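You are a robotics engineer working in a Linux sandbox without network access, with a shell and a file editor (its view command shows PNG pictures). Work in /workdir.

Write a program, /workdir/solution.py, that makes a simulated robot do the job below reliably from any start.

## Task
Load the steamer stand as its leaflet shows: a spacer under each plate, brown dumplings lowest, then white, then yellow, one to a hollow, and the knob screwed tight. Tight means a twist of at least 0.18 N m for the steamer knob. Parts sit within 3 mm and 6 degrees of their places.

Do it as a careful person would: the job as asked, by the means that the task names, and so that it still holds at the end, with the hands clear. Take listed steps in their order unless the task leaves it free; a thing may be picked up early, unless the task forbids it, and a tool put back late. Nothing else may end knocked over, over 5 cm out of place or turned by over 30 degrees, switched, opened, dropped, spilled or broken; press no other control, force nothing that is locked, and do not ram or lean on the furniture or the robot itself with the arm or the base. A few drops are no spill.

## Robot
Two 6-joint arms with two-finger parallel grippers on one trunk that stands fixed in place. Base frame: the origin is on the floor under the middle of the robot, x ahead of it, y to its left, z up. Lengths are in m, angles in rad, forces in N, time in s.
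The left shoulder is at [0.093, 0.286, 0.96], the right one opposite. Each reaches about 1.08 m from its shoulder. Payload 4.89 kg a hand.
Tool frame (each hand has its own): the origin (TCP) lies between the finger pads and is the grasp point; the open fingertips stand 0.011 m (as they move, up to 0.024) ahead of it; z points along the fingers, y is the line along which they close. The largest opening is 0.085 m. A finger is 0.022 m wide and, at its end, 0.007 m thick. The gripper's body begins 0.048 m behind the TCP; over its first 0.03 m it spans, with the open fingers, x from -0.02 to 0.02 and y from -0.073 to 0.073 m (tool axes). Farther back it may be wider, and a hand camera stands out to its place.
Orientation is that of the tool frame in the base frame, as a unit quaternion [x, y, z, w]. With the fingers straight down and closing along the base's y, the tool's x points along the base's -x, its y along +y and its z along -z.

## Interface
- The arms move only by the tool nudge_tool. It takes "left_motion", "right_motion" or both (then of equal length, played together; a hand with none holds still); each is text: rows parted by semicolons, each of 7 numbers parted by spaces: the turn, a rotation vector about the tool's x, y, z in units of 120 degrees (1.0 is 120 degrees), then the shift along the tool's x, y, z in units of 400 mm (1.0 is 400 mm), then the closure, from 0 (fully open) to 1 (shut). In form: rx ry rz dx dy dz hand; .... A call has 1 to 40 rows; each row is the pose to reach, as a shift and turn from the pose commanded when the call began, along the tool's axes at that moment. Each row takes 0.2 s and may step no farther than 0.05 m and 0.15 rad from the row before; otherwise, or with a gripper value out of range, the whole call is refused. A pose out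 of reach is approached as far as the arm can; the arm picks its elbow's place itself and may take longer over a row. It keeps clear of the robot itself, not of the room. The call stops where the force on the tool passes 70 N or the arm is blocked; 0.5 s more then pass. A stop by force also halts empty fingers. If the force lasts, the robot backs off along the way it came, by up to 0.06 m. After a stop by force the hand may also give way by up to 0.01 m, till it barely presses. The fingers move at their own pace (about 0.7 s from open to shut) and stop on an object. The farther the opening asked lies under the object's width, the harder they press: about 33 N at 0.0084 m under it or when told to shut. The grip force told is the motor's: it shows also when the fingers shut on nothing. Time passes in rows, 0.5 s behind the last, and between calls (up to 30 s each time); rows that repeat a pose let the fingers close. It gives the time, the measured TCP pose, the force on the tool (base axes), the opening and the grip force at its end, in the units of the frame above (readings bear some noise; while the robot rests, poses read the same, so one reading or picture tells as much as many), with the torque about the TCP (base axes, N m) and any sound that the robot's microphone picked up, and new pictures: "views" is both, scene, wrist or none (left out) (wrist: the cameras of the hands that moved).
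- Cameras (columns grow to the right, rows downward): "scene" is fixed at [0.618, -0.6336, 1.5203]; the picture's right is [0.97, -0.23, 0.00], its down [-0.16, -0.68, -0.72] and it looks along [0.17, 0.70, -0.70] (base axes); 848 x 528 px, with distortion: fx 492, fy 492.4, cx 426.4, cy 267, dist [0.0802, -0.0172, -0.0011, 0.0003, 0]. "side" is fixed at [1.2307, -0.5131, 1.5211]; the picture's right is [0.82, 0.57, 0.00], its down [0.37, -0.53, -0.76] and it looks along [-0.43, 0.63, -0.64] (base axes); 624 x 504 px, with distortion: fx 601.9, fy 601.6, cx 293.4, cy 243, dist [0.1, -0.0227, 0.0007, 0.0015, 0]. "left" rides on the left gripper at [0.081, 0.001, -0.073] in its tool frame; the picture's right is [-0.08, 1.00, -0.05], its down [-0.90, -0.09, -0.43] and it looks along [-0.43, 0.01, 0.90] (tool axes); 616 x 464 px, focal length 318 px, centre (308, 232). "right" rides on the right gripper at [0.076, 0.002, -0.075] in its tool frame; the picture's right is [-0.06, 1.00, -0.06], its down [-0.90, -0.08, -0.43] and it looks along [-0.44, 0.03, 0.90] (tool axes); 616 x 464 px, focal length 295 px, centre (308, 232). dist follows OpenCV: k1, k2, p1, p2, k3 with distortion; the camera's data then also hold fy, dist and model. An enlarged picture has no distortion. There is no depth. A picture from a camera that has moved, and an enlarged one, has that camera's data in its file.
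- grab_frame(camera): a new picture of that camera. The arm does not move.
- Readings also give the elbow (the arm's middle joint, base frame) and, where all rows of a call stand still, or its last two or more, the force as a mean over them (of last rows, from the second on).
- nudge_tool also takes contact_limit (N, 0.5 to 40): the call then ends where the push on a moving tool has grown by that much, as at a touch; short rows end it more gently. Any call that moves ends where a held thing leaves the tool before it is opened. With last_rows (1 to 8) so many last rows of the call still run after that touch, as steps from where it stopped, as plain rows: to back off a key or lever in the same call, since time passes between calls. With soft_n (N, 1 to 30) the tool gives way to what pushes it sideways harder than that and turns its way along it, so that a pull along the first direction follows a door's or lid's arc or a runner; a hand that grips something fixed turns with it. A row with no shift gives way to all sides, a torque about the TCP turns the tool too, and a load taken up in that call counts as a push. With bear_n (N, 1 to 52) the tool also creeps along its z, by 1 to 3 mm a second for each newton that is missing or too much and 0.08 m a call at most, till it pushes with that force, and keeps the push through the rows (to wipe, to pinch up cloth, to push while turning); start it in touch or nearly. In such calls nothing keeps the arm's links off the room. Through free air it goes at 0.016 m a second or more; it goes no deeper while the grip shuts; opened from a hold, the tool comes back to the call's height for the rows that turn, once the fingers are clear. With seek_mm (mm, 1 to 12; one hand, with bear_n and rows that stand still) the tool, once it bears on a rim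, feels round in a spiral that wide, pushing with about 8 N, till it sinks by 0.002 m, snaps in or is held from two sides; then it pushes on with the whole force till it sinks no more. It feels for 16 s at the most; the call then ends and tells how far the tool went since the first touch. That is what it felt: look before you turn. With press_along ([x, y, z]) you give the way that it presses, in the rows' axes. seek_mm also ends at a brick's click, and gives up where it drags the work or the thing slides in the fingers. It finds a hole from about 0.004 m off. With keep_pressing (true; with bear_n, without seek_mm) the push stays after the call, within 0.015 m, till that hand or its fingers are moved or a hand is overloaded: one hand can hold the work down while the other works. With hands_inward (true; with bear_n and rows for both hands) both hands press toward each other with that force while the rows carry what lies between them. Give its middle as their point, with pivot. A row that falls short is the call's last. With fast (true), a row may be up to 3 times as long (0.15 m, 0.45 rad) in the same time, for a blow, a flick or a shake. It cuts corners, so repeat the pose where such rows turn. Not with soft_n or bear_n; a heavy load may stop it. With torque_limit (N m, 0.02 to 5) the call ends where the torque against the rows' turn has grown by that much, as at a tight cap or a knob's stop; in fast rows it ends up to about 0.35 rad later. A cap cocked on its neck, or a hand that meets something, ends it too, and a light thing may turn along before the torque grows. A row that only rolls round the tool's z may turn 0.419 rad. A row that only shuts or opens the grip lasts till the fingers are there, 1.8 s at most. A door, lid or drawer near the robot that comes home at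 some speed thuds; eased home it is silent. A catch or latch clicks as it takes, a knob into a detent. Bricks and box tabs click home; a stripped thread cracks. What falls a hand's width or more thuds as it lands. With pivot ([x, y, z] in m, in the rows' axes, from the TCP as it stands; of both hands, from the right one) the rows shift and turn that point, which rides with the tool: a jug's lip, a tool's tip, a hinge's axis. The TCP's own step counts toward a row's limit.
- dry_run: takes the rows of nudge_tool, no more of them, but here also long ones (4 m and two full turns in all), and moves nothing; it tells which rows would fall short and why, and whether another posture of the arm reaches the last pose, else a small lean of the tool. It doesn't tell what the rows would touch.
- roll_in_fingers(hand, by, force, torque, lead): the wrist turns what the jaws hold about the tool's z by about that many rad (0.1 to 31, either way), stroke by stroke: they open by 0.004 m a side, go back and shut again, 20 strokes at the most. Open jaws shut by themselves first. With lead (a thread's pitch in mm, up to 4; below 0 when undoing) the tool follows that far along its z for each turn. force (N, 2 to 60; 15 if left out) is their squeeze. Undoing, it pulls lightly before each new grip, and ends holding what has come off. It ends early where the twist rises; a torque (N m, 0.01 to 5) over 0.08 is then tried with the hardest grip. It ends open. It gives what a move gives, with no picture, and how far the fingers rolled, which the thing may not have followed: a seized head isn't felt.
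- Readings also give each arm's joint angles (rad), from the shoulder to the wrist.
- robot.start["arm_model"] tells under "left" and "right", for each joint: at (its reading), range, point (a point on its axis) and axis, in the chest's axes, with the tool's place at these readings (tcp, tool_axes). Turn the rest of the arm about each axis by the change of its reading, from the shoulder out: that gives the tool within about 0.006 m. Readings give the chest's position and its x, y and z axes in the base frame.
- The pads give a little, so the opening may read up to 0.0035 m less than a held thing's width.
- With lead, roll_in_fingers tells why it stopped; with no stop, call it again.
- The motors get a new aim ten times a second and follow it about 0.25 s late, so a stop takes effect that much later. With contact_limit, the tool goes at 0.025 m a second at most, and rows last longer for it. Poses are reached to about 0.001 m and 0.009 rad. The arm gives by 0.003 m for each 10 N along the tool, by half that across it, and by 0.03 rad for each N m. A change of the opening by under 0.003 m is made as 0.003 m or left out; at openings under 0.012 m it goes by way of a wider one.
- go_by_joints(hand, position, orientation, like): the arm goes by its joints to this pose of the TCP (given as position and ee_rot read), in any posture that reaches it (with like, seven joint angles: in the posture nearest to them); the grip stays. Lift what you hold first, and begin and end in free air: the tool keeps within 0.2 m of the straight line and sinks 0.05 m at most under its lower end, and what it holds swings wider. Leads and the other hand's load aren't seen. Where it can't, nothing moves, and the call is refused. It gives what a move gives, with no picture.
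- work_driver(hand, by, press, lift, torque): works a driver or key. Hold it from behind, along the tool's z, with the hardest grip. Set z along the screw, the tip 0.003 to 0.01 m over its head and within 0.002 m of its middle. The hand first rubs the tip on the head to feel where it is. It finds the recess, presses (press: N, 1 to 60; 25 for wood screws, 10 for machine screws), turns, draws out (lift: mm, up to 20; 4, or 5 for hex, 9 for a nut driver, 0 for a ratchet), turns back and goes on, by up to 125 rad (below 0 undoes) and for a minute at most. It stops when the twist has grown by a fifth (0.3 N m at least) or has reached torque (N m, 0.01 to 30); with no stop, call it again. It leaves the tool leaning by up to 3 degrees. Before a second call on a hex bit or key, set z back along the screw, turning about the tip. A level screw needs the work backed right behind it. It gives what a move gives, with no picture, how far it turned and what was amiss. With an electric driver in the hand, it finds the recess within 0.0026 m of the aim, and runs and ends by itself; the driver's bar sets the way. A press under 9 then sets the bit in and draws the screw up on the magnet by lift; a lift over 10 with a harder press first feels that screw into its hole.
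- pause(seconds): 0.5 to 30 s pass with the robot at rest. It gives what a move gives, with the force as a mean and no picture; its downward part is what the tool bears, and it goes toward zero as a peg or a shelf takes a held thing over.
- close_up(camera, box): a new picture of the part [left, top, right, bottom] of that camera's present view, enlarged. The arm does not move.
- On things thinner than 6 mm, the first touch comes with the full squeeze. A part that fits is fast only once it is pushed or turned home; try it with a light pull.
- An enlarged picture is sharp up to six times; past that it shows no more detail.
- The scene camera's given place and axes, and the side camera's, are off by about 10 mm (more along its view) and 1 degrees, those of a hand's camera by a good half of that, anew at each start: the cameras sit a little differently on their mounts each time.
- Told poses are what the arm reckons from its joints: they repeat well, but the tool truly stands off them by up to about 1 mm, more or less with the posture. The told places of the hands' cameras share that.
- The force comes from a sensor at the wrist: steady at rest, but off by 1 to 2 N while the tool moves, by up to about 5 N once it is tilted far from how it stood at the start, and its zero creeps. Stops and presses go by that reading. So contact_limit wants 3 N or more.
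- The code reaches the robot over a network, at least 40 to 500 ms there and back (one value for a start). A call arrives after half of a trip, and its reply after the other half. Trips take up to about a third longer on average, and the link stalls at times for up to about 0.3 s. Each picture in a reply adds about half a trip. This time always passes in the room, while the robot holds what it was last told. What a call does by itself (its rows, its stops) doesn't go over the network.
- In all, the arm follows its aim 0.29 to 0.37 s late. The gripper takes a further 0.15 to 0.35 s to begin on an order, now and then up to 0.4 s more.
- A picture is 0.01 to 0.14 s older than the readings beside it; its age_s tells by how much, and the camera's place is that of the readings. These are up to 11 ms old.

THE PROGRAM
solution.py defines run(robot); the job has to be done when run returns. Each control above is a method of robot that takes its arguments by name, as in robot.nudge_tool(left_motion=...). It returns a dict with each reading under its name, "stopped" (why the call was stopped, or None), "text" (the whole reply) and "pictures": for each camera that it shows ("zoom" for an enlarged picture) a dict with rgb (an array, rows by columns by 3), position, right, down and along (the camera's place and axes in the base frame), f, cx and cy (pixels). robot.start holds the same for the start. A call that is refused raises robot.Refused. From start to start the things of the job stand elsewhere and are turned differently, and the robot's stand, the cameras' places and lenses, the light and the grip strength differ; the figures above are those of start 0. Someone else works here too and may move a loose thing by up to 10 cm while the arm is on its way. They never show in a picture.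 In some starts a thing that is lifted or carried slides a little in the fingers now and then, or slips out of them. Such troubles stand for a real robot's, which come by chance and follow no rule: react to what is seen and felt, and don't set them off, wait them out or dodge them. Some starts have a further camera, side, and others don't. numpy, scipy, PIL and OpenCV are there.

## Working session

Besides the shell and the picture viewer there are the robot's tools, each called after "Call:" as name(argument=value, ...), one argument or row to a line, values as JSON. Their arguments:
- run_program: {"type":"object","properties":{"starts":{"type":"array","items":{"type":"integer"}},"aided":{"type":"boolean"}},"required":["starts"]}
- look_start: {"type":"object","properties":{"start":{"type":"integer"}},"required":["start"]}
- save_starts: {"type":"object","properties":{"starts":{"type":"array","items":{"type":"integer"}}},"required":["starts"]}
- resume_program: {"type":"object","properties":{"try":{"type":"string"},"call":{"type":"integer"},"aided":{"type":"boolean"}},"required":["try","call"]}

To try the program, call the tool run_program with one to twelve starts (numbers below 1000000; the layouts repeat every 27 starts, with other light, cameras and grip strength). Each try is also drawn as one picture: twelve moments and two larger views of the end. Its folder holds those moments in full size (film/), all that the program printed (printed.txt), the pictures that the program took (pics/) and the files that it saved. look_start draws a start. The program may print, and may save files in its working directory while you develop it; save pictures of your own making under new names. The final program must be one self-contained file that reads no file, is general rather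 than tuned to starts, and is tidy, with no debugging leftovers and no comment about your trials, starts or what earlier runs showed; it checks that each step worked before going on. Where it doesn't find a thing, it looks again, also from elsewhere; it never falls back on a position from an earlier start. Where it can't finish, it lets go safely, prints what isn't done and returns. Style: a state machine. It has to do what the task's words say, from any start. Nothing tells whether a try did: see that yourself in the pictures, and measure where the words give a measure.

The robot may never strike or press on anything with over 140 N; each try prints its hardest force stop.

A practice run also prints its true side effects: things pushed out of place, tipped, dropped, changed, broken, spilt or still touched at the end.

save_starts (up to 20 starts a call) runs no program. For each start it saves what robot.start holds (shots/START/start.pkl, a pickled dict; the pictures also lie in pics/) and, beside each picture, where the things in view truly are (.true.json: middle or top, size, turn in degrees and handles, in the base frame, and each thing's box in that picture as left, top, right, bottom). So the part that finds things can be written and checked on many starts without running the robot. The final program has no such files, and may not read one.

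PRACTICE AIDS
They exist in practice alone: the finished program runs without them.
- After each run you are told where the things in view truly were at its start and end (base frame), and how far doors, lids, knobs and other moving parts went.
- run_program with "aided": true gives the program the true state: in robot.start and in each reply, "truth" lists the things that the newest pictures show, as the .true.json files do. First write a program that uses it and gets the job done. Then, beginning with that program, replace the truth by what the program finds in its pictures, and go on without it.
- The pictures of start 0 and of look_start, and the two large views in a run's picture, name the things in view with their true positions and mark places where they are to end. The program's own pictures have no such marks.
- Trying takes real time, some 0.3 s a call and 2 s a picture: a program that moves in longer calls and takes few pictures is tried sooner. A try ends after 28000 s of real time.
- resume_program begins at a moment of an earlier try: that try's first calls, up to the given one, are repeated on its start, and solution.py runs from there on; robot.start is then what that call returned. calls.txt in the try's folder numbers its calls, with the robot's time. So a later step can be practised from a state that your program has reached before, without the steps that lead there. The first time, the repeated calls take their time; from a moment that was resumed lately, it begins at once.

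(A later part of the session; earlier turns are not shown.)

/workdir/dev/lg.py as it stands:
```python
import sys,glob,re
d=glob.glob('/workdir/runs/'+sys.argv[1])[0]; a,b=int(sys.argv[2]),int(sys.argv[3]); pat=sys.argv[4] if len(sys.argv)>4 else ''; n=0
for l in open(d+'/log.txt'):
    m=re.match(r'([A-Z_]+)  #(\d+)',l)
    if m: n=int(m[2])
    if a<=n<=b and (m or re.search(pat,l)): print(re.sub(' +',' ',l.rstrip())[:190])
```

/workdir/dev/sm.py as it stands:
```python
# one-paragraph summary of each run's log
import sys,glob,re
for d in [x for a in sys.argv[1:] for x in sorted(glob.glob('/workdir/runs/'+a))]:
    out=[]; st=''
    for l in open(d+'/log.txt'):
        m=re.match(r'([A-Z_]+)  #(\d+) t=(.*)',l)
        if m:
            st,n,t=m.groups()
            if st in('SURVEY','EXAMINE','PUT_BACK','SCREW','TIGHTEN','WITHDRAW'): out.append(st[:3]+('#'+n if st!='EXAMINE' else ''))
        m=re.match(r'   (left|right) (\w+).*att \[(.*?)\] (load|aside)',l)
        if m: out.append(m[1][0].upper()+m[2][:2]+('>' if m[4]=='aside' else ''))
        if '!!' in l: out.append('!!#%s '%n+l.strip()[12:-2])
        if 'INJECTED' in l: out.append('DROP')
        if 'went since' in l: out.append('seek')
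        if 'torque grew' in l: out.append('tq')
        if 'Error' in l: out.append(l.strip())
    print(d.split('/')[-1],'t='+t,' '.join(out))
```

Call:
run_program(
  starts=[27,28,29,30,31,32],
  aided=true,
)

```text
start 27: the program ran to its end; ended at 1097 s after 406 calls; force stops 0; side effects: none; picture: runs/033_start27/film.png
truly, at the start (base frame, m): steamer stand middle [0.913, 0.291, 0.836], turned 92.0 degrees; spacer tube middle [0.64, 0.195, 0.749], turned 140.0 degrees; steamer plate middle [0.69, 0.337, 0.752], turned -26.0 degrees; jaggery dumpling middle [0.86, -0.003, 0.752], turned -68.0 degrees; jaggery dumpling middle [0.9, -0.117, 0.752], turned -178.0 degrees; jaggery dumpling middle [0.731, -0.027, 0.752], turned 135.0 degrees; jaggery dumpling middle [0.78, 0.032, 0.752], turned -32.0 degrees; spacer tube middle [0.717, 0.14, 0.749], turned 36.0 degrees; steamer plate middle [0.713, 0.535, 0.752], turned -51.0 degrees; rice dumpling middle [0.842, -0.165, 0.757], turned -95.0 degrees; rice dumpling middle [0.787, -0.105, 0.757], turned -91.0 degrees; rice dumpling middle [0.848, -0.079, 0.757], turned 147.0 degrees; rice dumpling middle [0.752, -0.073, 0.757], turned 80.0 degrees; spacer tube middle [0.792, 0.133, 0.749], turned 79.0 degrees; steamer plate middle [0.94, 0.531, 0.752], turned 143.0 degrees; saffron dumpling middle [0.828, 0.065, 0.759], turned -11.0 degrees
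truly, at the end (base frame, m): steamer stand middle [0.832, 0.268, 0.836], turned 95.0 degrees; spacer tube middle [0.833, 0.268, 0.761], turned 154.0 degrees; steamer plate middle [0.69, 0.337, 0.752], turned -26.0 degrees; jaggery dumpling middle [0.86, -0.003, 0.752], turned -68.0 degrees; jaggery dumpling middle [0.9, -0.117, 0.752], turned -178.0 degrees; jaggery dumpling middle [0.731, -0.027, 0.752], turned 135.0 degrees; jaggery dumpling middle [0.78, 0.032, 0.752], turned -32.0 degrees; spacer tube middle [0.716, 0.136, 0.749], turned 59.0 degrees; steamer plate middle [0.713, 0.535, 0.752], turned -51.0 degrees; rice dumpling middle [0.842, -0.165, 0.757], turned -95.0 degrees; rice dumpling middle [0.787, -0.105, 0.757], turned -91.0 degrees; rice dumpling middle [0.848, -0.079, 0.757], turned 147.0 degrees; rice dumpling middle [0.752, -0.073, 0.757], turned 80.0 degrees; spacer tube middle [0.792, 0.133, 0.749], turned 79.0 degrees; steamer plate middle [0.94, 0.531, 0.752], turned 143.0 degrees; saffron dumpling middle [0.828, 0.065, 0.759], turned -11.0 degrees
approach: the stand is not where it was
inspect: the spacer is not seen in its place
lower: the spacer does not go down to its place
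lower: the spacer does not go down to its place
lower: the spacer does not go down to its place
lower: the spacer does not go down to its place
Not done: the knob is not tight; still to load: spacer, plate, brown dumpling, brown dumpling, brown dumpling, brown dumpling, spacer, plate, white dumpling, white dumpling, white dumpling, white dumpling, spacer, plate, yellow dumpling, yellow dumpling, yellow dumpling, yellow dumpling, knob.

start 28: the program ran to its end; ended at 2725 s after 1329 calls; force stops 0; side effects: ds knob went on too early; picture: runs/033_start28/film.png
truly, at the start (base frame, m): steamer stand middle [0.964, 0.037, 0.844], turned -7.0 degrees; spacer tube middle [0.595, -0.229, 0.755], turned 95.0 degrees; steamer plate middle [0.743, 0.146, 0.758], turned -50.0 degrees; jaggery dumpling middle [0.742, -0.163, 0.758], turned -100.0 degrees; jaggery dumpling middle [0.855, -0.25, 0.758], turned 99.0 degrees; jaggery dumpling middle [0.739, -0.288, 0.758], turned 77.0 degrees; jaggery dumpling middle [0.716, -0.349, 0.758], turned -77.0 degrees; spacer tube middle [0.618, -0.061, 0.755], turned 126.0 degrees; steamer plate middle [0.759, 0.33, 0.758], turned -50.0 degrees; rice dumpling middle [0.811, -0.186, 0.763], turned -98.0 degrees; rice dumpling middle [0.862, -0.197, 0.763], turned -76.0 degrees; rice dumpling middle [0.842, -0.309, 0.763], turned 158.0 degrees; rice dumpling middle [0.785, -0.38, 0.763], turned -127.0 degrees; spacer tube middle [0.704, -0.027, 0.755], turned -171.0 degrees; steamer plate middle [1.015, 0.297, 0.758], turned 61.0 degrees; saffron dumpling middle [0.8, -0.254, 0.765], turned -109.0 degrees
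truly, at the end (base frame, m): steamer stand middle [0.8, -0.021, 0.844], turned -10.0 degrees; spacer tube middle [0.8, -0.021, 0.768], turned 112.0 degrees; steamer plate middle [0.799, -0.021, 0.855], turned -75.0 degrees; jaggery dumpling middle [0.811, -0.066, 0.796], turned -58.0 degrees; jaggery dumpling middle [0.843, -0.009, 0.796], turned 26.0 degrees; jaggery dumpling middle [0.755, -0.033, 0.796], turned 134.0 degrees; jaggery dumpling middle [0.788, 0.024, 0.796], turned -18.0 degrees; steamer plate middle [0.799, -0.021, 0.797], turned -75.0 degrees; rice dumpling middle [0.787, 0.025, 0.859], turned -53.0 degrees; rice dumpling middle [0.812, -0.065, 0.859], turned -139.0 degrees; rice dumpling middle [0.754, -0.034, 0.859], turned 173.0 degrees; rice dumpling middle [0.845, -0.008, 0.859], turned -112.0 degrees; spacer tube middle [0.8, -0.021, 0.884], turned -177.0 degrees; steamer plate middle [0.799, -0.021, 0.913], turned 15.0 degrees; saffron dumpling middle [0.8, -0.254, 0.765], turned -109.0 degrees; saffron dumpling middle [0.732, -0.238, 0.765], turned -101.0 degrees
inspect: the spacer is not seen in its place
lower: the spacer does not go down to its place
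carry: the plate is not in the fingers
carry: the brown dumpling is not in the fingers
carry: the brown dumpling is not in the fingers
inspect: the white dumpling is not seen in its place
inspect: the white dumpling is not seen in its place
inspect: the yellow dumpling is not seen in its place
grasp: the yellow dumpling is not in the fingers
grasp: the yellow dumpling is not in the fingers
grasp: the yellow dumpling is not in the fingers
grasp: the yellow dumpling is not in the fingers
grasp: the yellow dumpling is not in the fingers
Not done: the knob is not tight; still to load: yellow dumpling, yellow dumpling, yellow dumpling, yellow dumpling, knob.

start 29: the program ran to its end; ended at 2321 s after 1131 calls; force stops 0; side effects: ds stand hangs over the edge; picture: runs/033_start29/film.png
truly, at the start (base frame, m): steamer stand middle [0.848, 0.023, 0.828], turned 90.0 degrees; spacer tube middle [0.913, -0.114, 0.745], turned -155.0 degrees; steamer plate middle [0.681, 0.131, 0.748], turned 175.0 degrees; jaggery dumpling middle [0.765, -0.184, 0.748], turned 115.0 degrees; jaggery dumpling middle [0.879, -0.186, 0.748], turned -33.0 degrees; jaggery dumpling middle [0.751, -0.378, 0.748], turned 113.0 degrees; jaggery dumpling middle [0.823, -0.213, 0.748], turned 80.0 degrees; spacer tube middle [0.66, -0.388, 0.745], turned -146.0 degrees; steamer plate middle [0.719, 0.38, 0.748], turned -69.0 degrees; rice dumpling middle [0.763, -0.325, 0.753], turned 14.0 degrees; rice dumpling middle [0.821, -0.264, 0.753], turned 158.0 degrees; rice dumpling middle [0.828, -0.311, 0.753], turned -8.0 degrees; rice dumpling middle [0.817, -0.386, 0.753], turned -128.0 degrees; spacer tube middle [0.958, -0.304, 0.745], turned 123.0 degrees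; steamer plate middle [0.879, 0.269, 0.748], turned -51.0 degrees; saffron dumpling middle [0.778, -0.243, 0.755], turned 175.0 degrees
truly, at the end (base frame, m): steamer stand middle [0.621, -0.033, 0.828], turned 75.0 degrees; spacer tube middle [0.621, -0.034, 0.757], turned -136.0 degrees; steamer plate middle [0.718, -0.135, 0.767], turned 171.0 degrees; jaggery dumpling middle [0.63, 0.009, 0.784], turned 75.0 degrees; jaggery dumpling middle [0.664, -0.043, 0.782], turned 43.0 degrees; jaggery dumpling middle [0.612, -0.075, 0.783], turned 60.0 degrees; jaggery dumpling middle [0.579, -0.024, 0.784], turned 68.0 degrees; spacer tube middle [0.621, -0.033, 0.865], turned 94.0 degrees; steamer plate middle [0.621, -0.033, 0.784], turned -103.0 degrees; rice dumpling middle [0.58, -0.025, 0.842], turned 47.0 degrees; rice dumpling middle [0.612, -0.076, 0.841], turned 73.0 degrees; rice dumpling middle [0.663, -0.043, 0.841], turned 55.0 degrees; rice dumpling middle [0.631, 0.009, 0.842], turned -81.0 degrees; spacer tube middle [0.621, -0.033, 0.811], turned 110.0 degrees; steamer plate middle [0.621, -0.033, 0.838], turned -102.0 degrees; saffron dumpling middle [0.778, -0.243, 0.755], turned 175.0 degrees
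carry: the spacer is not in the fingers
carry: the brown dumpling is not in the fingers
carry: the plate is not in the fingers
carry: the white dumpling is not in the fingers
carry: the spacer is not in the fingers
grasp: the hand met something on its way to the plate
grasp: the hand met something on its way to the plate
grasp: the hand met something on its way to the plate
grasp: the hand met something on its way to the plate
grasp: the hand met something on its way to the plate
grasp: the hand met something on its way to the plate
Not done: the knob is not tight; still to load: plate, yellow dumpling, yellow dumpling, yellow dumpling, yellow dumpling, knob.

start 30: the program ran to its end; ended at 713 s after 415 calls; force stops 0; side effects: ds knob went on too early; picture: runs/033_start30/film.png
truly, at the start (base frame, m): steamer stand middle [0.713, -0.121, 0.833], turned 115.0 degrees; spacer tube middle [0.79, -0.582, 0.75], turned 111.0 degrees; steamer plate middle [0.764, 0.118, 0.753], turned -71.0 degrees; jaggery dumpling middle [0.892, -0.28, 0.753], turned -139.0 degrees; jaggery dumpling middle [0.75, -0.371, 0.753], turned 133.0 degrees; jaggery dumpling middle [0.898, -0.337, 0.753], turned 113.0 degrees; jaggery dumpling middle [0.827, -0.291, 0.753], turned -97.0 degrees; spacer tube middle [0.982, -0.331, 0.75], turned 151.0 degrees; steamer plate middle [0.89, 0.358, 0.753], turned 41.0 degrees; rice dumpling middle [0.741, -0.485, 0.758], turned 126.0 degrees; rice dumpling middle [0.828, -0.364, 0.758], turned -22.0 degrees; rice dumpling middle [0.807, -0.419, 0.758], turned -148.0 degrees; rice dumpling middle [0.798, -0.466, 0.758], turned -87.0 degrees; spacer tube middle [0.897, -0.142, 0.75], turned -152.0 degrees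; steamer plate middle [1.004, 0.172, 0.753], turned 160.0 degrees; saffron dumpling middle [0.741, -0.295, 0.76], turned 12.0 degrees
truly, at the end (base frame, m): steamer stand middle [0.713, -0.121, 0.833], turned 115.0 degrees; spacer tube middle [0.713, -0.12, 0.762], turned 141.0 degrees; steamer plate middle [0.713, -0.12, 0.789], turned -105.0 degrees; jaggery dumpling middle [0.754, -0.13, 0.788], turned -64.0 degrees; jaggery dumpling middle [0.723, -0.077, 0.789], turned -77.0 degrees; jaggery dumpling middle [0.702, -0.161, 0.788], turned 144.0 degrees; jaggery dumpling middle [0.671, -0.109, 0.788], turned -8.0 degrees; spacer tube middle [0.982, -0.331, 0.75], turned 151.0 degrees; steamer plate middle [0.713, -0.12, 0.843], turned -14.0 degrees; rice dumpling middle [0.741, -0.485, 0.758], turned 126.0 degrees; rice dumpling middle [0.672, -0.109, 0.847], turned 7.0 degrees; rice dumpling middle [0.807, -0.419, 0.758], turned -148.0 degrees; rice dumpling middle [0.738, -0.176, 0.857], turned -92.0 degrees; spacer tube middle [0.713, -0.12, 0.816], turned -167.0 degrees; steamer plate middle [1.004, 0.172, 0.753], turned 160.0 degrees; saffron dumpling middle [0.741, -0.295, 0.76], turned 12.0 degrees
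carry: the white dumpling is not in the fingers
carry: the white dumpling is not in the fingers
solution.py:909: RuntimeWarning: invalid value encountered in divide
  slope /= cv2.remap(smooth, spots, None, cv2.INTER_LINEAR).mean(1, keepdims=True)
solution.py:560: RuntimeWarning: invalid value encountered in cast
  rows, columns = np.moveaxis(inside.astype(int), -1, 0)
CRASH IndexError('index -9223372036854775808 is out of bounds for axis 0 with size 1200')

start 31: the program ran to its end; ended at 1492 s after 632 calls; force stops 0; side effects: ds knob went on too early; picture: runs/033_start31/film.png
truly, at the start (base frame, m): steamer stand middle [0.794, 0.045, 0.836], turned -5.0 degrees; spacer tube middle [0.887, -0.045, 0.759], turned -166.0 degrees; steamer plate middle [0.805, 0.275, 0.762], turned 61.0 degrees; jaggery dumpling middle [0.76, -0.13, 0.762], turned -172.0 degrees; jaggery dumpling middle [0.812, -0.135, 0.762], turned -1.0 degrees; jaggery dumpling middle [0.781, -0.308, 0.762], turned 101.0 degrees; jaggery dumpling middle [0.876, -0.107, 0.762], turned 166.0 degrees; spacer tube middle [0.667, -0.024, 0.759], turned -100.0 degrees; steamer plate middle [0.804, 0.521, 0.762], turned -52.0 degrees; rice dumpling middle [0.748, -0.173, 0.766], turned -145.0 degrees; rice dumpling middle [0.819, -0.201, 0.767], turned 64.0 degrees; rice dumpling middle [0.753, -0.269, 0.766], turned -161.0 degrees; rice dumpling middle [0.883, -0.221, 0.767], turned 173.0 degrees; spacer tube middle [0.664, -0.075, 0.759], turned 96.0 degrees; steamer plate middle [1.028, 0.296, 0.762], turned -16.0 degrees; saffron dumpling middle [0.807, -0.265, 0.769], turned -122.0 degrees
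truly, at the end (base frame, m): steamer stand middle [0.766, 0.019, 0.836], turned -6.0 degrees; spacer tube middle [0.887, -0.045, 0.759], turned -166.0 degrees; steamer plate middle [0.766, 0.019, 0.846], turned 89.0 degrees; jaggery dumpling middle [0.766, 0.059, 0.795], turned -170.0 degrees; jaggery dumpling middle [0.725, 0.02, 0.795], turned 89.0 degrees; jaggery dumpling middle [0.806, 0.018, 0.795], turned -124.0 degrees; jaggery dumpling middle [0.766, -0.022, 0.795], turned -164.0 degrees; steamer plate middle [0.766, 0.019, 0.795], turned -90.0 degrees; rice dumpling middle [0.8, -0.023, 0.858], turned -149.0 degrees; rice dumpling middle [0.865, -0.197, 0.766], turned 88.0 degrees; rice dumpling middle [0.765, 0.059, 0.849], turned -116.0 degrees; rice dumpling middle [0.884, -0.221, 0.767], turned 173.0 degrees; steamer plate middle [1.028, 0.296, 0.762], turned -16.0 degrees; saffron dumpling middle [0.807, -0.265, 0.769], turned -122.0 degrees; saffron dumpling middle [0.876, -0.167, 0.769], turned -86.0 degrees; saffron dumpling middle [0.838, -0.325, 0.769], turned 84.0 degrees
inspect: the spacer is not seen in its place
lower: the spacer does not go down to its place
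carry: the plate is not in the fingers
carry: the white dumpling is not in the fingers
carry: the white dumpling is not in the fingers
solution.py:909: RuntimeWarning: invalid value encountered in divide
  slope /= cv2.remap(smooth, spots, None, cv2.INTER_LINEAR).mean(1, keepdims=True)
solution.py:560: RuntimeWarning: invalid value encountered in cast
  rows, columns = np.moveaxis(inside.astype(int), -1, 0)
CRASH IndexError('index -9223372036854775808 is out of bounds for axis 0 with size 1200')

start 32: the program ran to its end; ended at 855 s after 455 calls; force stops 0; side effects: none; picture: runs/033_start32/film.png
truly, at the start (base frame, m): steamer stand middle [0.82, 0.222, 0.822], turned -104.0 degrees; spacer tube middle [0.729, 0.195, 0.745], turned 73.0 degrees; steamer plate middle [0.683, 0.423, 0.748], turned -44.0 degrees; jaggery dumpling middle [0.935, -0.115, 0.748], turned -40.0 degrees; jaggery dumpling middle [0.882, 0.014, 0.748], turned 127.0 degrees; jaggery dumpling middle [0.923, -0.04, 0.748], turned -74.0 degrees; jaggery dumpling middle [0.879, -0.129, 0.748], turned -6.0 degrees; spacer tube middle [0.924, -0.194, 0.745], turned 4.0 degrees; steamer plate middle [0.652, 0.704, 0.748], turned -68.0 degrees; rice dumpling middle [0.827, 0.035, 0.753], turned 172.0 degrees; rice dumpling middle [0.832, -0.026, 0.753], turned -35.0 degrees; rice dumpling middle [0.813, -0.073, 0.753], turned 58.0 degrees; rice dumpling middle [0.808, -0.153, 0.753], turned 103.0 degrees; spacer tube middle [0.679, 0.289, 0.745], turned 179.0 degrees; steamer plate middle [0.965, 0.577, 0.748], turned -83.0 degrees; saffron dumpling middle [0.873, 0.071, 0.755], turned 161.0 degrees
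truly, at the end (base frame, m): steamer stand middle [0.665, 0.12, 0.822], turned -118.0 degrees; spacer tube middle [0.729, 0.195, 0.745], turned 73.0 degrees; steamer plate middle [0.665, 0.12, 0.781], turned -81.0 degrees; jaggery dumpling middle [0.671, 0.079, 0.78], turned -1.0 degrees; jaggery dumpling middle [0.658, 0.159, 0.78], turned 121.0 degrees; jaggery dumpling middle [0.625, 0.113, 0.78], turned -34.0 degrees; jaggery dumpling middle [0.705, 0.126, 0.78], turned -72.0 degrees; spacer tube middle [0.665, 0.119, 0.806], turned 28.0 degrees; steamer plate middle [0.665, 0.12, 0.831], turned -81.0 degrees; rice dumpling middle [0.84, 0.039, 0.753], turned 173.0 degrees; rice dumpling middle [0.626, 0.113, 0.834], turned -25.0 degrees; rice dumpling middle [0.665, 0.084, 0.834], turned 91.0 degrees; rice dumpling middle [0.808, -0.153, 0.753], turned 103.0 degrees; spacer tube middle [0.665, 0.12, 0.756], turned 163.0 degrees; steamer plate middle [0.965, 0.577, 0.748], turned -83.0 degrees; saffron dumpling middle [0.873, 0.071, 0.755], turned 161.0 degrees
approach: the stand is not where it was
carry: the white dumpling is not in the fingers
carry: the white dumpling is not in the fingers
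solution.py:909: RuntimeWarning: invalid value encountered in divide
  slope /= cv2.remap(smooth, spots, None, cv2.INTER_LINEAR).mean(1, keepdims=True)
solution.py:560: RuntimeWarning: invalid value encountered in cast
  rows, columns = np.moveaxis(inside.astype(int), -1, 0)
CRASH IndexError('index -9223372036854775808 is out of bounds for axis 0 with size 1200')
```

```bash
cd /workdir/dev; python sm.py '033*'; python lg.py '033_start27' 28 140 | grep -v "^ fit.*\(brown\|white\|yellow\|knob\|plate\)" | cut -c1-150 | tail -52
```

```text
033_start27 t=1096.9 Lst> !!#37 the stand is not where it was SUR#43 Lsp seek !!#97 the spacer is not seen in its place SUR#103 EXA Lsp seek seek seek seek !!#164 the spacer does not go down to its place PUT#170 SUR#176 EXA Lsp seek seek seek seek !!#237 the spacer does not go down to its place PUT#243 SUR#249 EXA EXA Lsp seek seek seek seek !!#321 the spacer does not go down to its place PUT#327 SUR#333 EXA Lsp seek seek seek seek !!#394 the spacer does not go down to its place PUT#400 WIT#406
033_start28 t=2724.7 Rsp> Lst> Rkn> Rsp !!#107 the spacer is not seen in its place SUR#113 EXA Rsp seek seek seek !!#173 the spacer does not go down to its place PUT#179 SUR#185 EXA EXA EXA Lpl DROP SUR#271 EXA Lpl Rbr Rbr Rbr !!#399 the brown dumpling is not in the fingers SUR#408 EXA Rbr Rbr Rbr EXA Rbr !!#502 the brown dumpling is not in the fingers SUR#511 Rsp Lpl Rwh Rwh Rwh Rwh DROP !!#680 the white dumpling is not seen in its place SUR#684 EXA EXA Rwh> Rwh> EXA Rwh !!#791 the white dumpling is not seen in its place SUR#795 EXA EXA Rwh> Rwh> EXA Rwh> Rwh> EXA Rwh Lsp Lpl Rye DROP !!#1002 the yellow dumpling is not seen in its place SUR#1006 EXA Rye !!#1053 the yellow dumpling is not in the fingers SUR#1067 EXA Rye !!#1114 the yellow dumpling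 is not in the fingers SUR#1129 EXA Rye !!#1176 the yellow dumpling is not in the fingers SUR#1191 EXA Rye Rye Rye !!#1244 the yellow dumpling is not in the fingers SUR#1260 EXA Rye Rye Rye !!#1313 the yellow dumpling is not in the fingers WIT#1329
033_start29 t=2320.8 Lst> Rsp DROP SUR#76 EXA Lsp Lpl Rbr Rbr DROP SUR#210 EXA EXA EXA EXA Rbr Rbr Rbr Rsp Lpl DROP SUR#400 EXA EXA EXA Lpl Rwh Rwh Rwh DROP SUR#562 EXA EXA EXA EXA Rwh Rwh> Rwh> EXA Rwh Rsp> Rsp> EXA Rsp DROP SUR#763 EXA EXA EXA Rsp> Rsp> EXA Rsp Rpl> !!#878 the hand met something on its way to the plate SUR#881 EXA Rpl> !!#928 the hand met something on its way to the plate SUR#931 EXA Rpl> !!#978 the hand met something on its way to the plate SUR#981 EXA Rpl> !!#1028 the hand met something on its way to the plate SUR#1031 EXA Rpl> !!#1078 the hand met something on its way to the plate SUR#1081 EXA Rpl> !!#1128 the hand met something on its way to the plate WIT#1131
033_start30 t=685.3 Rkn> Rsp Lpl Rbr Rbr Rbr Rbr Rsp Lpl Rwh DROP SUR#270 EXA Rwh Rwh DROP SUR#360 EXA EXA !!#404  (most recent call last IndexError: index -9223372036854775808 is out of bounds for axis 0 with size 1200 IndexError: index -9223372036854775808 is out of bounds for axis 0 with size 1200
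033_start31 t=1445.3 Lst> Rkn> Rsp !!#91 the spacer is not seen in its place SUR#97 EXA EXA Rsp seek seek seek !!#167 the spacer does not go down to its place PUT#173 SUR#179 EXA EXA EXA EXA Lpl Rbr Rbr Rbr Rbr Rsp Lpl !!#402 the plate is not in the fingers SUR#407 EXA Lpl Rwh DROP SUR#499 EXA Rwh Rwh DROP SUR#588 EXA !!#622  (most recent call last IndexError: index -9223372036854775808 is out of bounds for axis 0 with size 1200 IndexError: index -9223372036854775808 is out of bounds for axis 0 with size 1200
033_start32 t=825.9 Lst> !!#37 the stand is not where it was SUR#43 Lst> Lsp Lpl Lbr Rbr Rbr Rbr Rsp Lpl Lwh DROP SUR#304 EXA Rwh Rwh DROP SUR#401 EXA EXA !!#445  (most recent call last IndexError: index -9223372036854775808 is out of bounds for axis 0 with size 1200 IndexError: index -9223372036854775808 is out of bounds for axis 0 with size 1200
 #93 nudge_tool t=173.2: stopped in row 9 (left hand): the force on the tool changed by as much as was asked
 #94 nudge_tool t=185.0: the left tool went since the first touch: [-0.0025, 0.0, -0.0803]
LOWER #94 t=185.0
 gap 19.5 squeeze 39.4 force [1.1, 1.4, 1.2] att [ 4.9 38. -0. ]
 placed off by [-2.23 -0.08 1.16] aim [-2.29 0.48 0.54]
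RELEASE #95 t=190.3
INSPECT #97 t=193.6
 fit56 stand+1 q=0.47 at [0.8577 0.259 0.8366] moved [-1.9 -5.3 0. ] tilt 0.0 truth: d=[ 0.7 -5. 0.6] tilt=0
 fit57 spacer q=0.40 at [0.856 0.2557 0.7618] moved [-1.7 -3.3 0. ] tilt 0.0 truth: d=[-1. -8.3 0.8] tilt=0
 !! Setback('the spacer is not seen in its place')
RECOVER #101 t=193.6
SURVEY #103 t=201.1
 fit58 stand q=0.66 at [0.8576 0.2642 0.8366] moved [-0.1 5.1 0. ] tilt 0.0 truth: d=[0.6 0.2 0.6] tilt=0
 fit59 stand q=0.20 at [0.7024 0.5292 0.8366] moved [-155.3 270.2 0. ] tilt 0.0
 fit60 stand q=0.16 at [0.6848 0.3241 0.8366] moved [-173. 65.1 0. ] tilt 0.0
 fit61 spacer q=0.38 at [0.8571 0.2646 0.7618] moved [-0.4 0.4 0. ] tilt 0.0 truth: d=[0.1 0.6 0.8] tilt=0
 fit62 spacer q=0.38 at [0.8571 0.2646 0.7618] moved [-0.4 0.4 0. ] tilt 0.0 truth: d=[0.1 0.6 0.8] tilt=0
 fit78 spacer q=0.69 at [0.717 0.1401 0.7487] moved [ 0. -0.4 0. ] tilt 0.0 truth: d=[ 0. 0.1 -0.3] tilt=0
 fit79 spacer q=0.69 at [0.7921 0.1331 0.7487] moved [0.1 0.1 0. ] tilt 0.0 truth: d=[ 0.1 0.1 -0.3] tilt=0
 fit80 spacer q=0.30 at [1.0764 0.003 0.7487] moved [2.4 0.5 0. ] tilt 0.0
 fit81 spacer q=0.13 at [0.558 0.4832 0.7487] moved [ 0. -0.8 0. ] tilt 0.0
 fit82 spacer q=0.34 at [1.0506 0.2707 0.7487] moved [-0.9 -0.3 0. ] tilt 0.0
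 fit83 spacer q=0.29 at [1.0754 0.1586 0.7487] moved [-0.1 -2.9 0. ] tilt 0.0
 fit84 spacer q=0.30 at [1.0498 0.3245 0.7487] moved [-0.2 1. 0. ] tilt 0.0
 fit85 spacer q=0.33 at [1.0551 0.2897 0.7487] moved [-0.9 0.7 0. ] tilt 0.0
 fit86 spacer q=0.28 at [1.0734 0.1832 0.7487] moved [2.4 0.7 0. ] tilt 0.0
 fit88 spacer q=0.36 at [ 0.884 -0.1576 0.7555] moved [-2.5 -5.6 2.6] tilt 80.0
 fit89 spacer q=0.28 at [ 0.8841 -0.1578 0.7563] moved [ 0.1 -0.3 0.7] tilt 80.1
 fit90 spacer q=0.34 at [ 0.9615 -0.0653 0.7443] moved [-4.5 11.7 -8.7] tilt 107.8
 fit91 spacer q=0.36 at [ 0.962 -0.0654 0.7433] moved [ 0.5 -0. -1. ] tilt 72.0
 fit92 spacer q=0.31 at [0.8668 0.0436 0.7471] moved [ 8.8 -18.9 -5.8] tilt 84.6
 fit93 spacer q=0.33 at [0.8667 0.0432 0.747 ] moved [-0.1 -0.4 -0.1] tilt 83.1
 fit94 spacer q=0.23 at [0.5589 0.4885 0.7466] moved [ 3.9 3. -2.1] tilt 81.2
 fit95 spacer q=0.23 at [0.5589 0.4878 0.7466] moved [-0. -0.7 -0. ] tilt 80.8
 fit96 spacer q=0.34 at [1.0427 0.3463 0.749 ] moved [1.7 1.8 0.3] tilt 112.4
 fit97 spacer q=0.34 at [1.0424 0.3462 0.7497] moved [-0.3 -0.1 0.7] tilt 69.4
 fit98 spacer q=0.71 at [0.8915 0.2158 0.7331] moved [-14.5 -22.2 -23.7] tilt 88.0
 fit99 spacer q=0.69 at [0.8892 0.2145 0.733 ] moved [-2.4 -1.3 -0.1] tilt 89.9
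 fit100 spacer q=0.44 at [0.8486 0.2075 0.736 ] moved [ -6.4 2.5 -20.7] tilt 100.7
 fit101 spacer q=0.43 at [0.848 0.2079 0.7355] moved [-0.6 0.4 -0.5] tilt 76.1
 fit102 spacer q=0.51 at [0.8392 0.3193 0.7377] moved [-20.3 -4.2 -19.1] tilt 84.3
 fit103 spacer q=0.48 at [0.8389 0.319 0.737 ] moved [-0.3 -0.3 -0.7] tilt 82.7
 fit104 spacer q=0.63 at [0.9157 0.2653 0.7342] moved [ 3.7 -4.2 -22.5] tilt 91.4
 fit105 spacer q=0.47 at [0.9155 0.2651 0.7342] moved [-0.2 -0.2 -0.1] tilt 85.6
 fit106 spacer q=0.60 at [0.8553 0.2061 0.735 ] moved [-20.7 -3.4 -21.7] tilt 95.1
 fit107 spacer q=0.47 at [0.8539 0.2063 0.7343] moved [-1.4 0.2 -0.8] tilt 82.5
PLAN #137 t=251.0
EXAMINE #137 t=251.0
 fit108 spacer q=0.19 at [1.043 0.3436 0.7452] moved [ 0.6 -2.6 -4.5] tilt 146.9
 fit109 spacer q=0.22 at [1.0447 0.3411 0.7416] moved [ 1.7 -2.5 -3.6] tilt 32.2
 fit110 spacer q=0.20 at [1.0488 0.3349 0.7487] moved [ 6.4 -11.3 0. ] tilt 0.0
 scrutinised spacer q0.26 5 pics tilt 0
```

```bash
cd /workdir/dev && cat show.py; python lg.py '033_start27' 28 97 | grep -v "^ fit.*\(brown\|white\|yellow\|knob\|plate\)" | cut -c1-140 | head -50;  python lg.py '033_start28' 100 113 | head -16 | cut -c1-140; python lg.py '033_start31' 84 97 | head -16| cut -c1-140
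```

```text
import sys; sys.path.insert(0,'/workdir/dev')
from common import *
fs=[f for p in sys.argv[1:] for f in sorted(glob.glob('/workdir/runs/'+p))]; ims=[]
for f in fs:
    im=cv2.imread(f); 
    if im.shape[:2]==(308,308): parts=[im]
    elif im.shape[:2]==(308,616): parts=[im[:,:308].copy(),im[:,308:].copy()]
    else: parts=[im]
    cv2.putText(parts[0],f.split('/')[3].split('start')[-1]+' '+os.path.basename(f)[:-4],(3,16),0,0.55,(0,255,255),1); ims+=parts
n=len(ims); c=min(n,6 if n<=24 else 8); sheet(ims,c,min(ims[0].shape[1],1850//c),'/workdir/pics/a.png')
PLAN #37 t=40.3
 left stand [0.913 0.291 0.837] att [-0. -0. 0.] aside [0.89 0.3 0.736] cpu 2.2
APPROACH #37 t=40.3
 fit23 stand q=0.11 at [0.9075 0.29 0.8366] moved [-5.6 -1.3 0. ] tilt 0.0
 !! Setback('the stand is not where it was')
RECOVER #41 t=78.7
SURVEY #43 t=84.7
 fit24 stand q=0.69 at [0.8575 0.2641 0.8366] moved [-55.6 -27.2 0. ] tilt 0.0 truth: d=[0.5 0.1 0.6] tilt=0
 fit25 stand q=0.20 at [0.7032 0.5304 0.8366] moved [-209.9 239.1 0. ] tilt 0.0
 fit26 stand q=0.16 at [0.6843 0.3246 0.8366] moved [-228.7 33.3 0. ] tilt 0.0
 fit27 spacer q=0.18 at [0.8543 0.2653 0.7618] moved [-3.2 1.2 0. ] tilt 0.0
 fit28 spacer q=0.18 at [0.8543 0.2653 0.7618] moved [-3.2 1.2 0. ] tilt 0.0
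 fit44 spacer q=0.75 at [0.6396 0.1953 0.7487] moved [ 0.6 -0.7 0. ] tilt 0.0 truth: d=[-0.4 0.3 -0.3] tilt=0
 fit45 spacer q=0.70 at [0.7169 0.1399 0.7487] moved [-0.1 -0.6 0. ] tilt 0.0 truth: d=[-0.1 -0.1 -0.3] tilt=0
 fit46 spacer q=0.70 at [0.7922 0.133 0.7487] moved [0.2 0. 0. ] tilt 0.0 truth: d=[ 0.2 0. -0.3] tilt=0
PLAN #77 t=134.2
 left spacer [0.64 0.195 0.749] att [-10. 38. 0.] load cpu 3.1
APPROACH #77 t=134.2
 fit48 spacer q=0.85 at [0.6407 0.1952 0.7487] moved [ 1.1 -0.1 0. ] tilt 0.0 truth: d=[ 0.7 0.2 -0.3] tilt=0
GRASP #80 t=155.6
 fit49 spacer q=0.85 at [0.6408 0.1951 0.7487] moved [ 0. -0.1 0. ] tilt 0.0 truth: d=[ 0.8 0.1 -0.3] tilt=0
 fit50 spacer q=0.88 at [0.6409 0.195 0.7487] moved [ 0.2 -0.2 0. ] tilt 0.0 truth: d=[ 0.9 -0. -0.3] tilt=0
 fit51 spacer q=0.60 at [0.6419 0.1948 0.7741] moved [ 0.6 -0. 0.9] tilt 0.0 truth: d=[-0.1 0.8 1.1] tilt=0
 fit52 spacer q=0.50 at [0.6443 0.1939 0.7726] moved [ 3.1 -1. -0.6] tilt 3.9 truth: d=[ 2.3 -0.1 -0.4] tilt=0
 gap 19.5 squeeze 39.5 force [1.1, 2.0, 0.6] att [-10.1 38.1 -0. ]
CARRY #86 t=163.3
 fit53 spacer q=0.56 at [0.8576 0.2646 0.9569] moved [-0.1 -0.3 -0.5] tilt 0.2 truth: d=[0.6 0.6 0.9] tilt=0
 fit54 spacer q=0.56 at [0.8602 0.2647 0.9555] moved [ 2.5 -0.1 -1.9] tilt 3.6 truth: d=[ 3.2 0.7 -0.5] tilt=0
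 fit55 stand q=0.50 at [0.8597 0.2644 0.8366] moved [2.2 0.3 0. ] tilt 0.0 truth: d=[2.7 0.4 0.6] tilt=0
 gap 19.5 squeeze 39.4 force [0.5, 1.4, 0.1] att [ 5. 38. -0.3]
THREAD #92 t=170.6
 #93 nudge_tool t=173.2: stopped in row 9 (left hand): the force on the tool changed by as much as was asked
 #94 nudge_tool t=185.0: the left tool went since the first touch: [-0.0025, 0.0, -0.0803]
LOWER #94 t=185.0
 gap 19.5 squeeze 39.4 force [1.1, 1.4, 1.2] att [ 4.9 38. -0. ]
 placed off by [-2.23 -0.08 1.16] aim [-2.29 0.48 0.54]
RELEASE #95 t=190.3
INSPECT #97 t=193.6
 fit56 stand+1 q=0.47 at [0.8577 0.259 0.8366] moved [-1.9 -5.3 0. ] tilt 0.0 truth: d=[ 0.7 -5. 0.6] tilt=0
 fit57 spacer q=0.40 at [0.856 0.2557 0.7618] moved [-1.7 -3.3 0. ] tilt 0.0 truth: d=[-1. -8.3 0.8] tilt=0
 !! Setback('the spacer is not seen in its place')
THREAD #103 t=201.8
LOWER #104 t=205.1
 gap 21.2 squeeze 25.9 force [1.5, 1.0, 0.8] att [25.1 38.3 0.2]
 placed off by [0.27 0.21 0.08] aim [0.17 0.01 0.34]
RELEASE #105 t=213.2
INSPECT #107 t=216.6
 fit53 stand+1 q=0.63 at [ 0.8017 -0.0302 0.8443] moved [0.3 0.1 0. ] tilt 0.0 truth: d=[ 0.7 -0.2 0.3] tilt=0
 fit54 spacer q=0.47 at [ 0.8004 -0.0272 0.7685] moved [-1.3 3. 0. ] tilt 0.0 truth: d=[-1.6 2.8 0.5] tilt=0
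 !! Setback('the spacer is not seen in its place')
RECOVER #111 t=216.6
SURVEY #113 t=225.3
 fit55 stand q=0.65 at [ 0.8014 -0.0302 0.8443] moved [-0.3 0. 0. ] tilt 0.0 truth: d=[ 0.4 -0.2 0.3] tilt=0
 fit56 stand q=0.19 at [0.7755 0.3339 0.8443] moved [-26.2 364.2 0. ] tilt 0.0
 fit57 stand q=0.21 at [0.7316 0.1516 0.8443] moved [-70.1 181.8 0. ] tilt 0.0
 fit58 spacer q=0.41 at [ 0.8023 -0.03 0.7685] moved [1. 0.1 0. ] tilt 0.0 truth: d=[ 0.3 -0. 0.5] tilt=0
 fit59 spacer q=0.41 at [ 0.8023 -0.03 0.7685] moved [1. 0.1 0. ] tilt 0.0 truth: d=[ 0.3 -0. 0.5] tilt=0
THREAD #87 t=187.2
LOWER #88 t=190.7
 gap 17.2 squeeze 31.0 force [0.8, -1.1, 0.5] att [20.3 37.7 -0.4]
 placed off by [ 0.46 -0.37 0.08] aim [ 0.17 -0.09 0.33]
RELEASE #89 t=198.0
INSPECT #91 t=201.8
 fit46 stand+1 q=0.64 at [0.7701 0.0155 0.8364] moved [ 0.3 -0.2 0. ] tilt 0.0 truth: d=[0.1 0.5 0.4] tilt=0
 fit47 spacer q=0.45 at [0.7693 0.0174 0.7709] moved [-0.8 1.9 0. ] tilt 0.0 truth: d=[-1.7 2.4 0.9] tilt=0
 !! Setback('the spacer is not seen in its place')
RECOVER #95 t=201.8
SURVEY #97 t=212.1
 fit48 stand q=0.65 at [0.7702 0.0151 0.8364] moved [ 0.1 -0.4 0. ] tilt 0.0 truth: d=[0.2 0.1 0.4] tilt=0
 fit49 stand q=0.21 at [0.7944 0.2812 0.8364] moved [ 24.3 265.7 0. ] tilt 0.0
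 fit50 stand q=0.24 at [1.0265 0.3119 0.8364] moved [256.4 296.4 0. ] tilt 0.0
 fit51 spacer q=0.42 at [0.7708 0.015 0.7709] moved [ 0.6 -0.1 0. ] tilt 0.0 truth: d=[-0.2 -0. 0.9] tilt=0
 fit52 spacer q=0.42 at [0.7708 0.015 0.7709] moved [ 0.6 -0.1 0. ] tilt 0.0 truth: d=[-0.2 -0. 0.9] tilt=0
```

```bash
cd /workdir/dev && python show.py '033_start27/f05[567]*' '033_start27/f061*' '033_start28/f05[48]*' '033_start31/f047*' '033_start31/f051*' '033_start28/f053*'; grep -h -A3 "^INSPECT" ../runs/0{28,31,32,33}*/log.txt | grep "fit.* spacer" | awk '{print $3}' | sort | tr '\n' ' ' | sed 's/q=0//g'
```

```text
.23 .24 .24 .25 .25 .25 .25 .25 .25 .26 .26 .26 .26 .26 .26 .27 .27 .28 .28 .28 .29 .29 .29 .29 .29 .30 .30 .30 .30 .31 .33 .33 .36 .40 .45 .47 .50 .53 .54 .54 .57 .60 .60 .60 .60 .60 .62 .62 .62 .63 .63 .64 .64 .64 .64 .64 .65 .65 .65 .65 .66 .66 .66 .66 .67 .67 .67 .67 .67 .67 .67 .67 .67 .67 .68 .68 .68 .68 .69 .69 .70 .70 .70 .71 .71 .71 .73 
```

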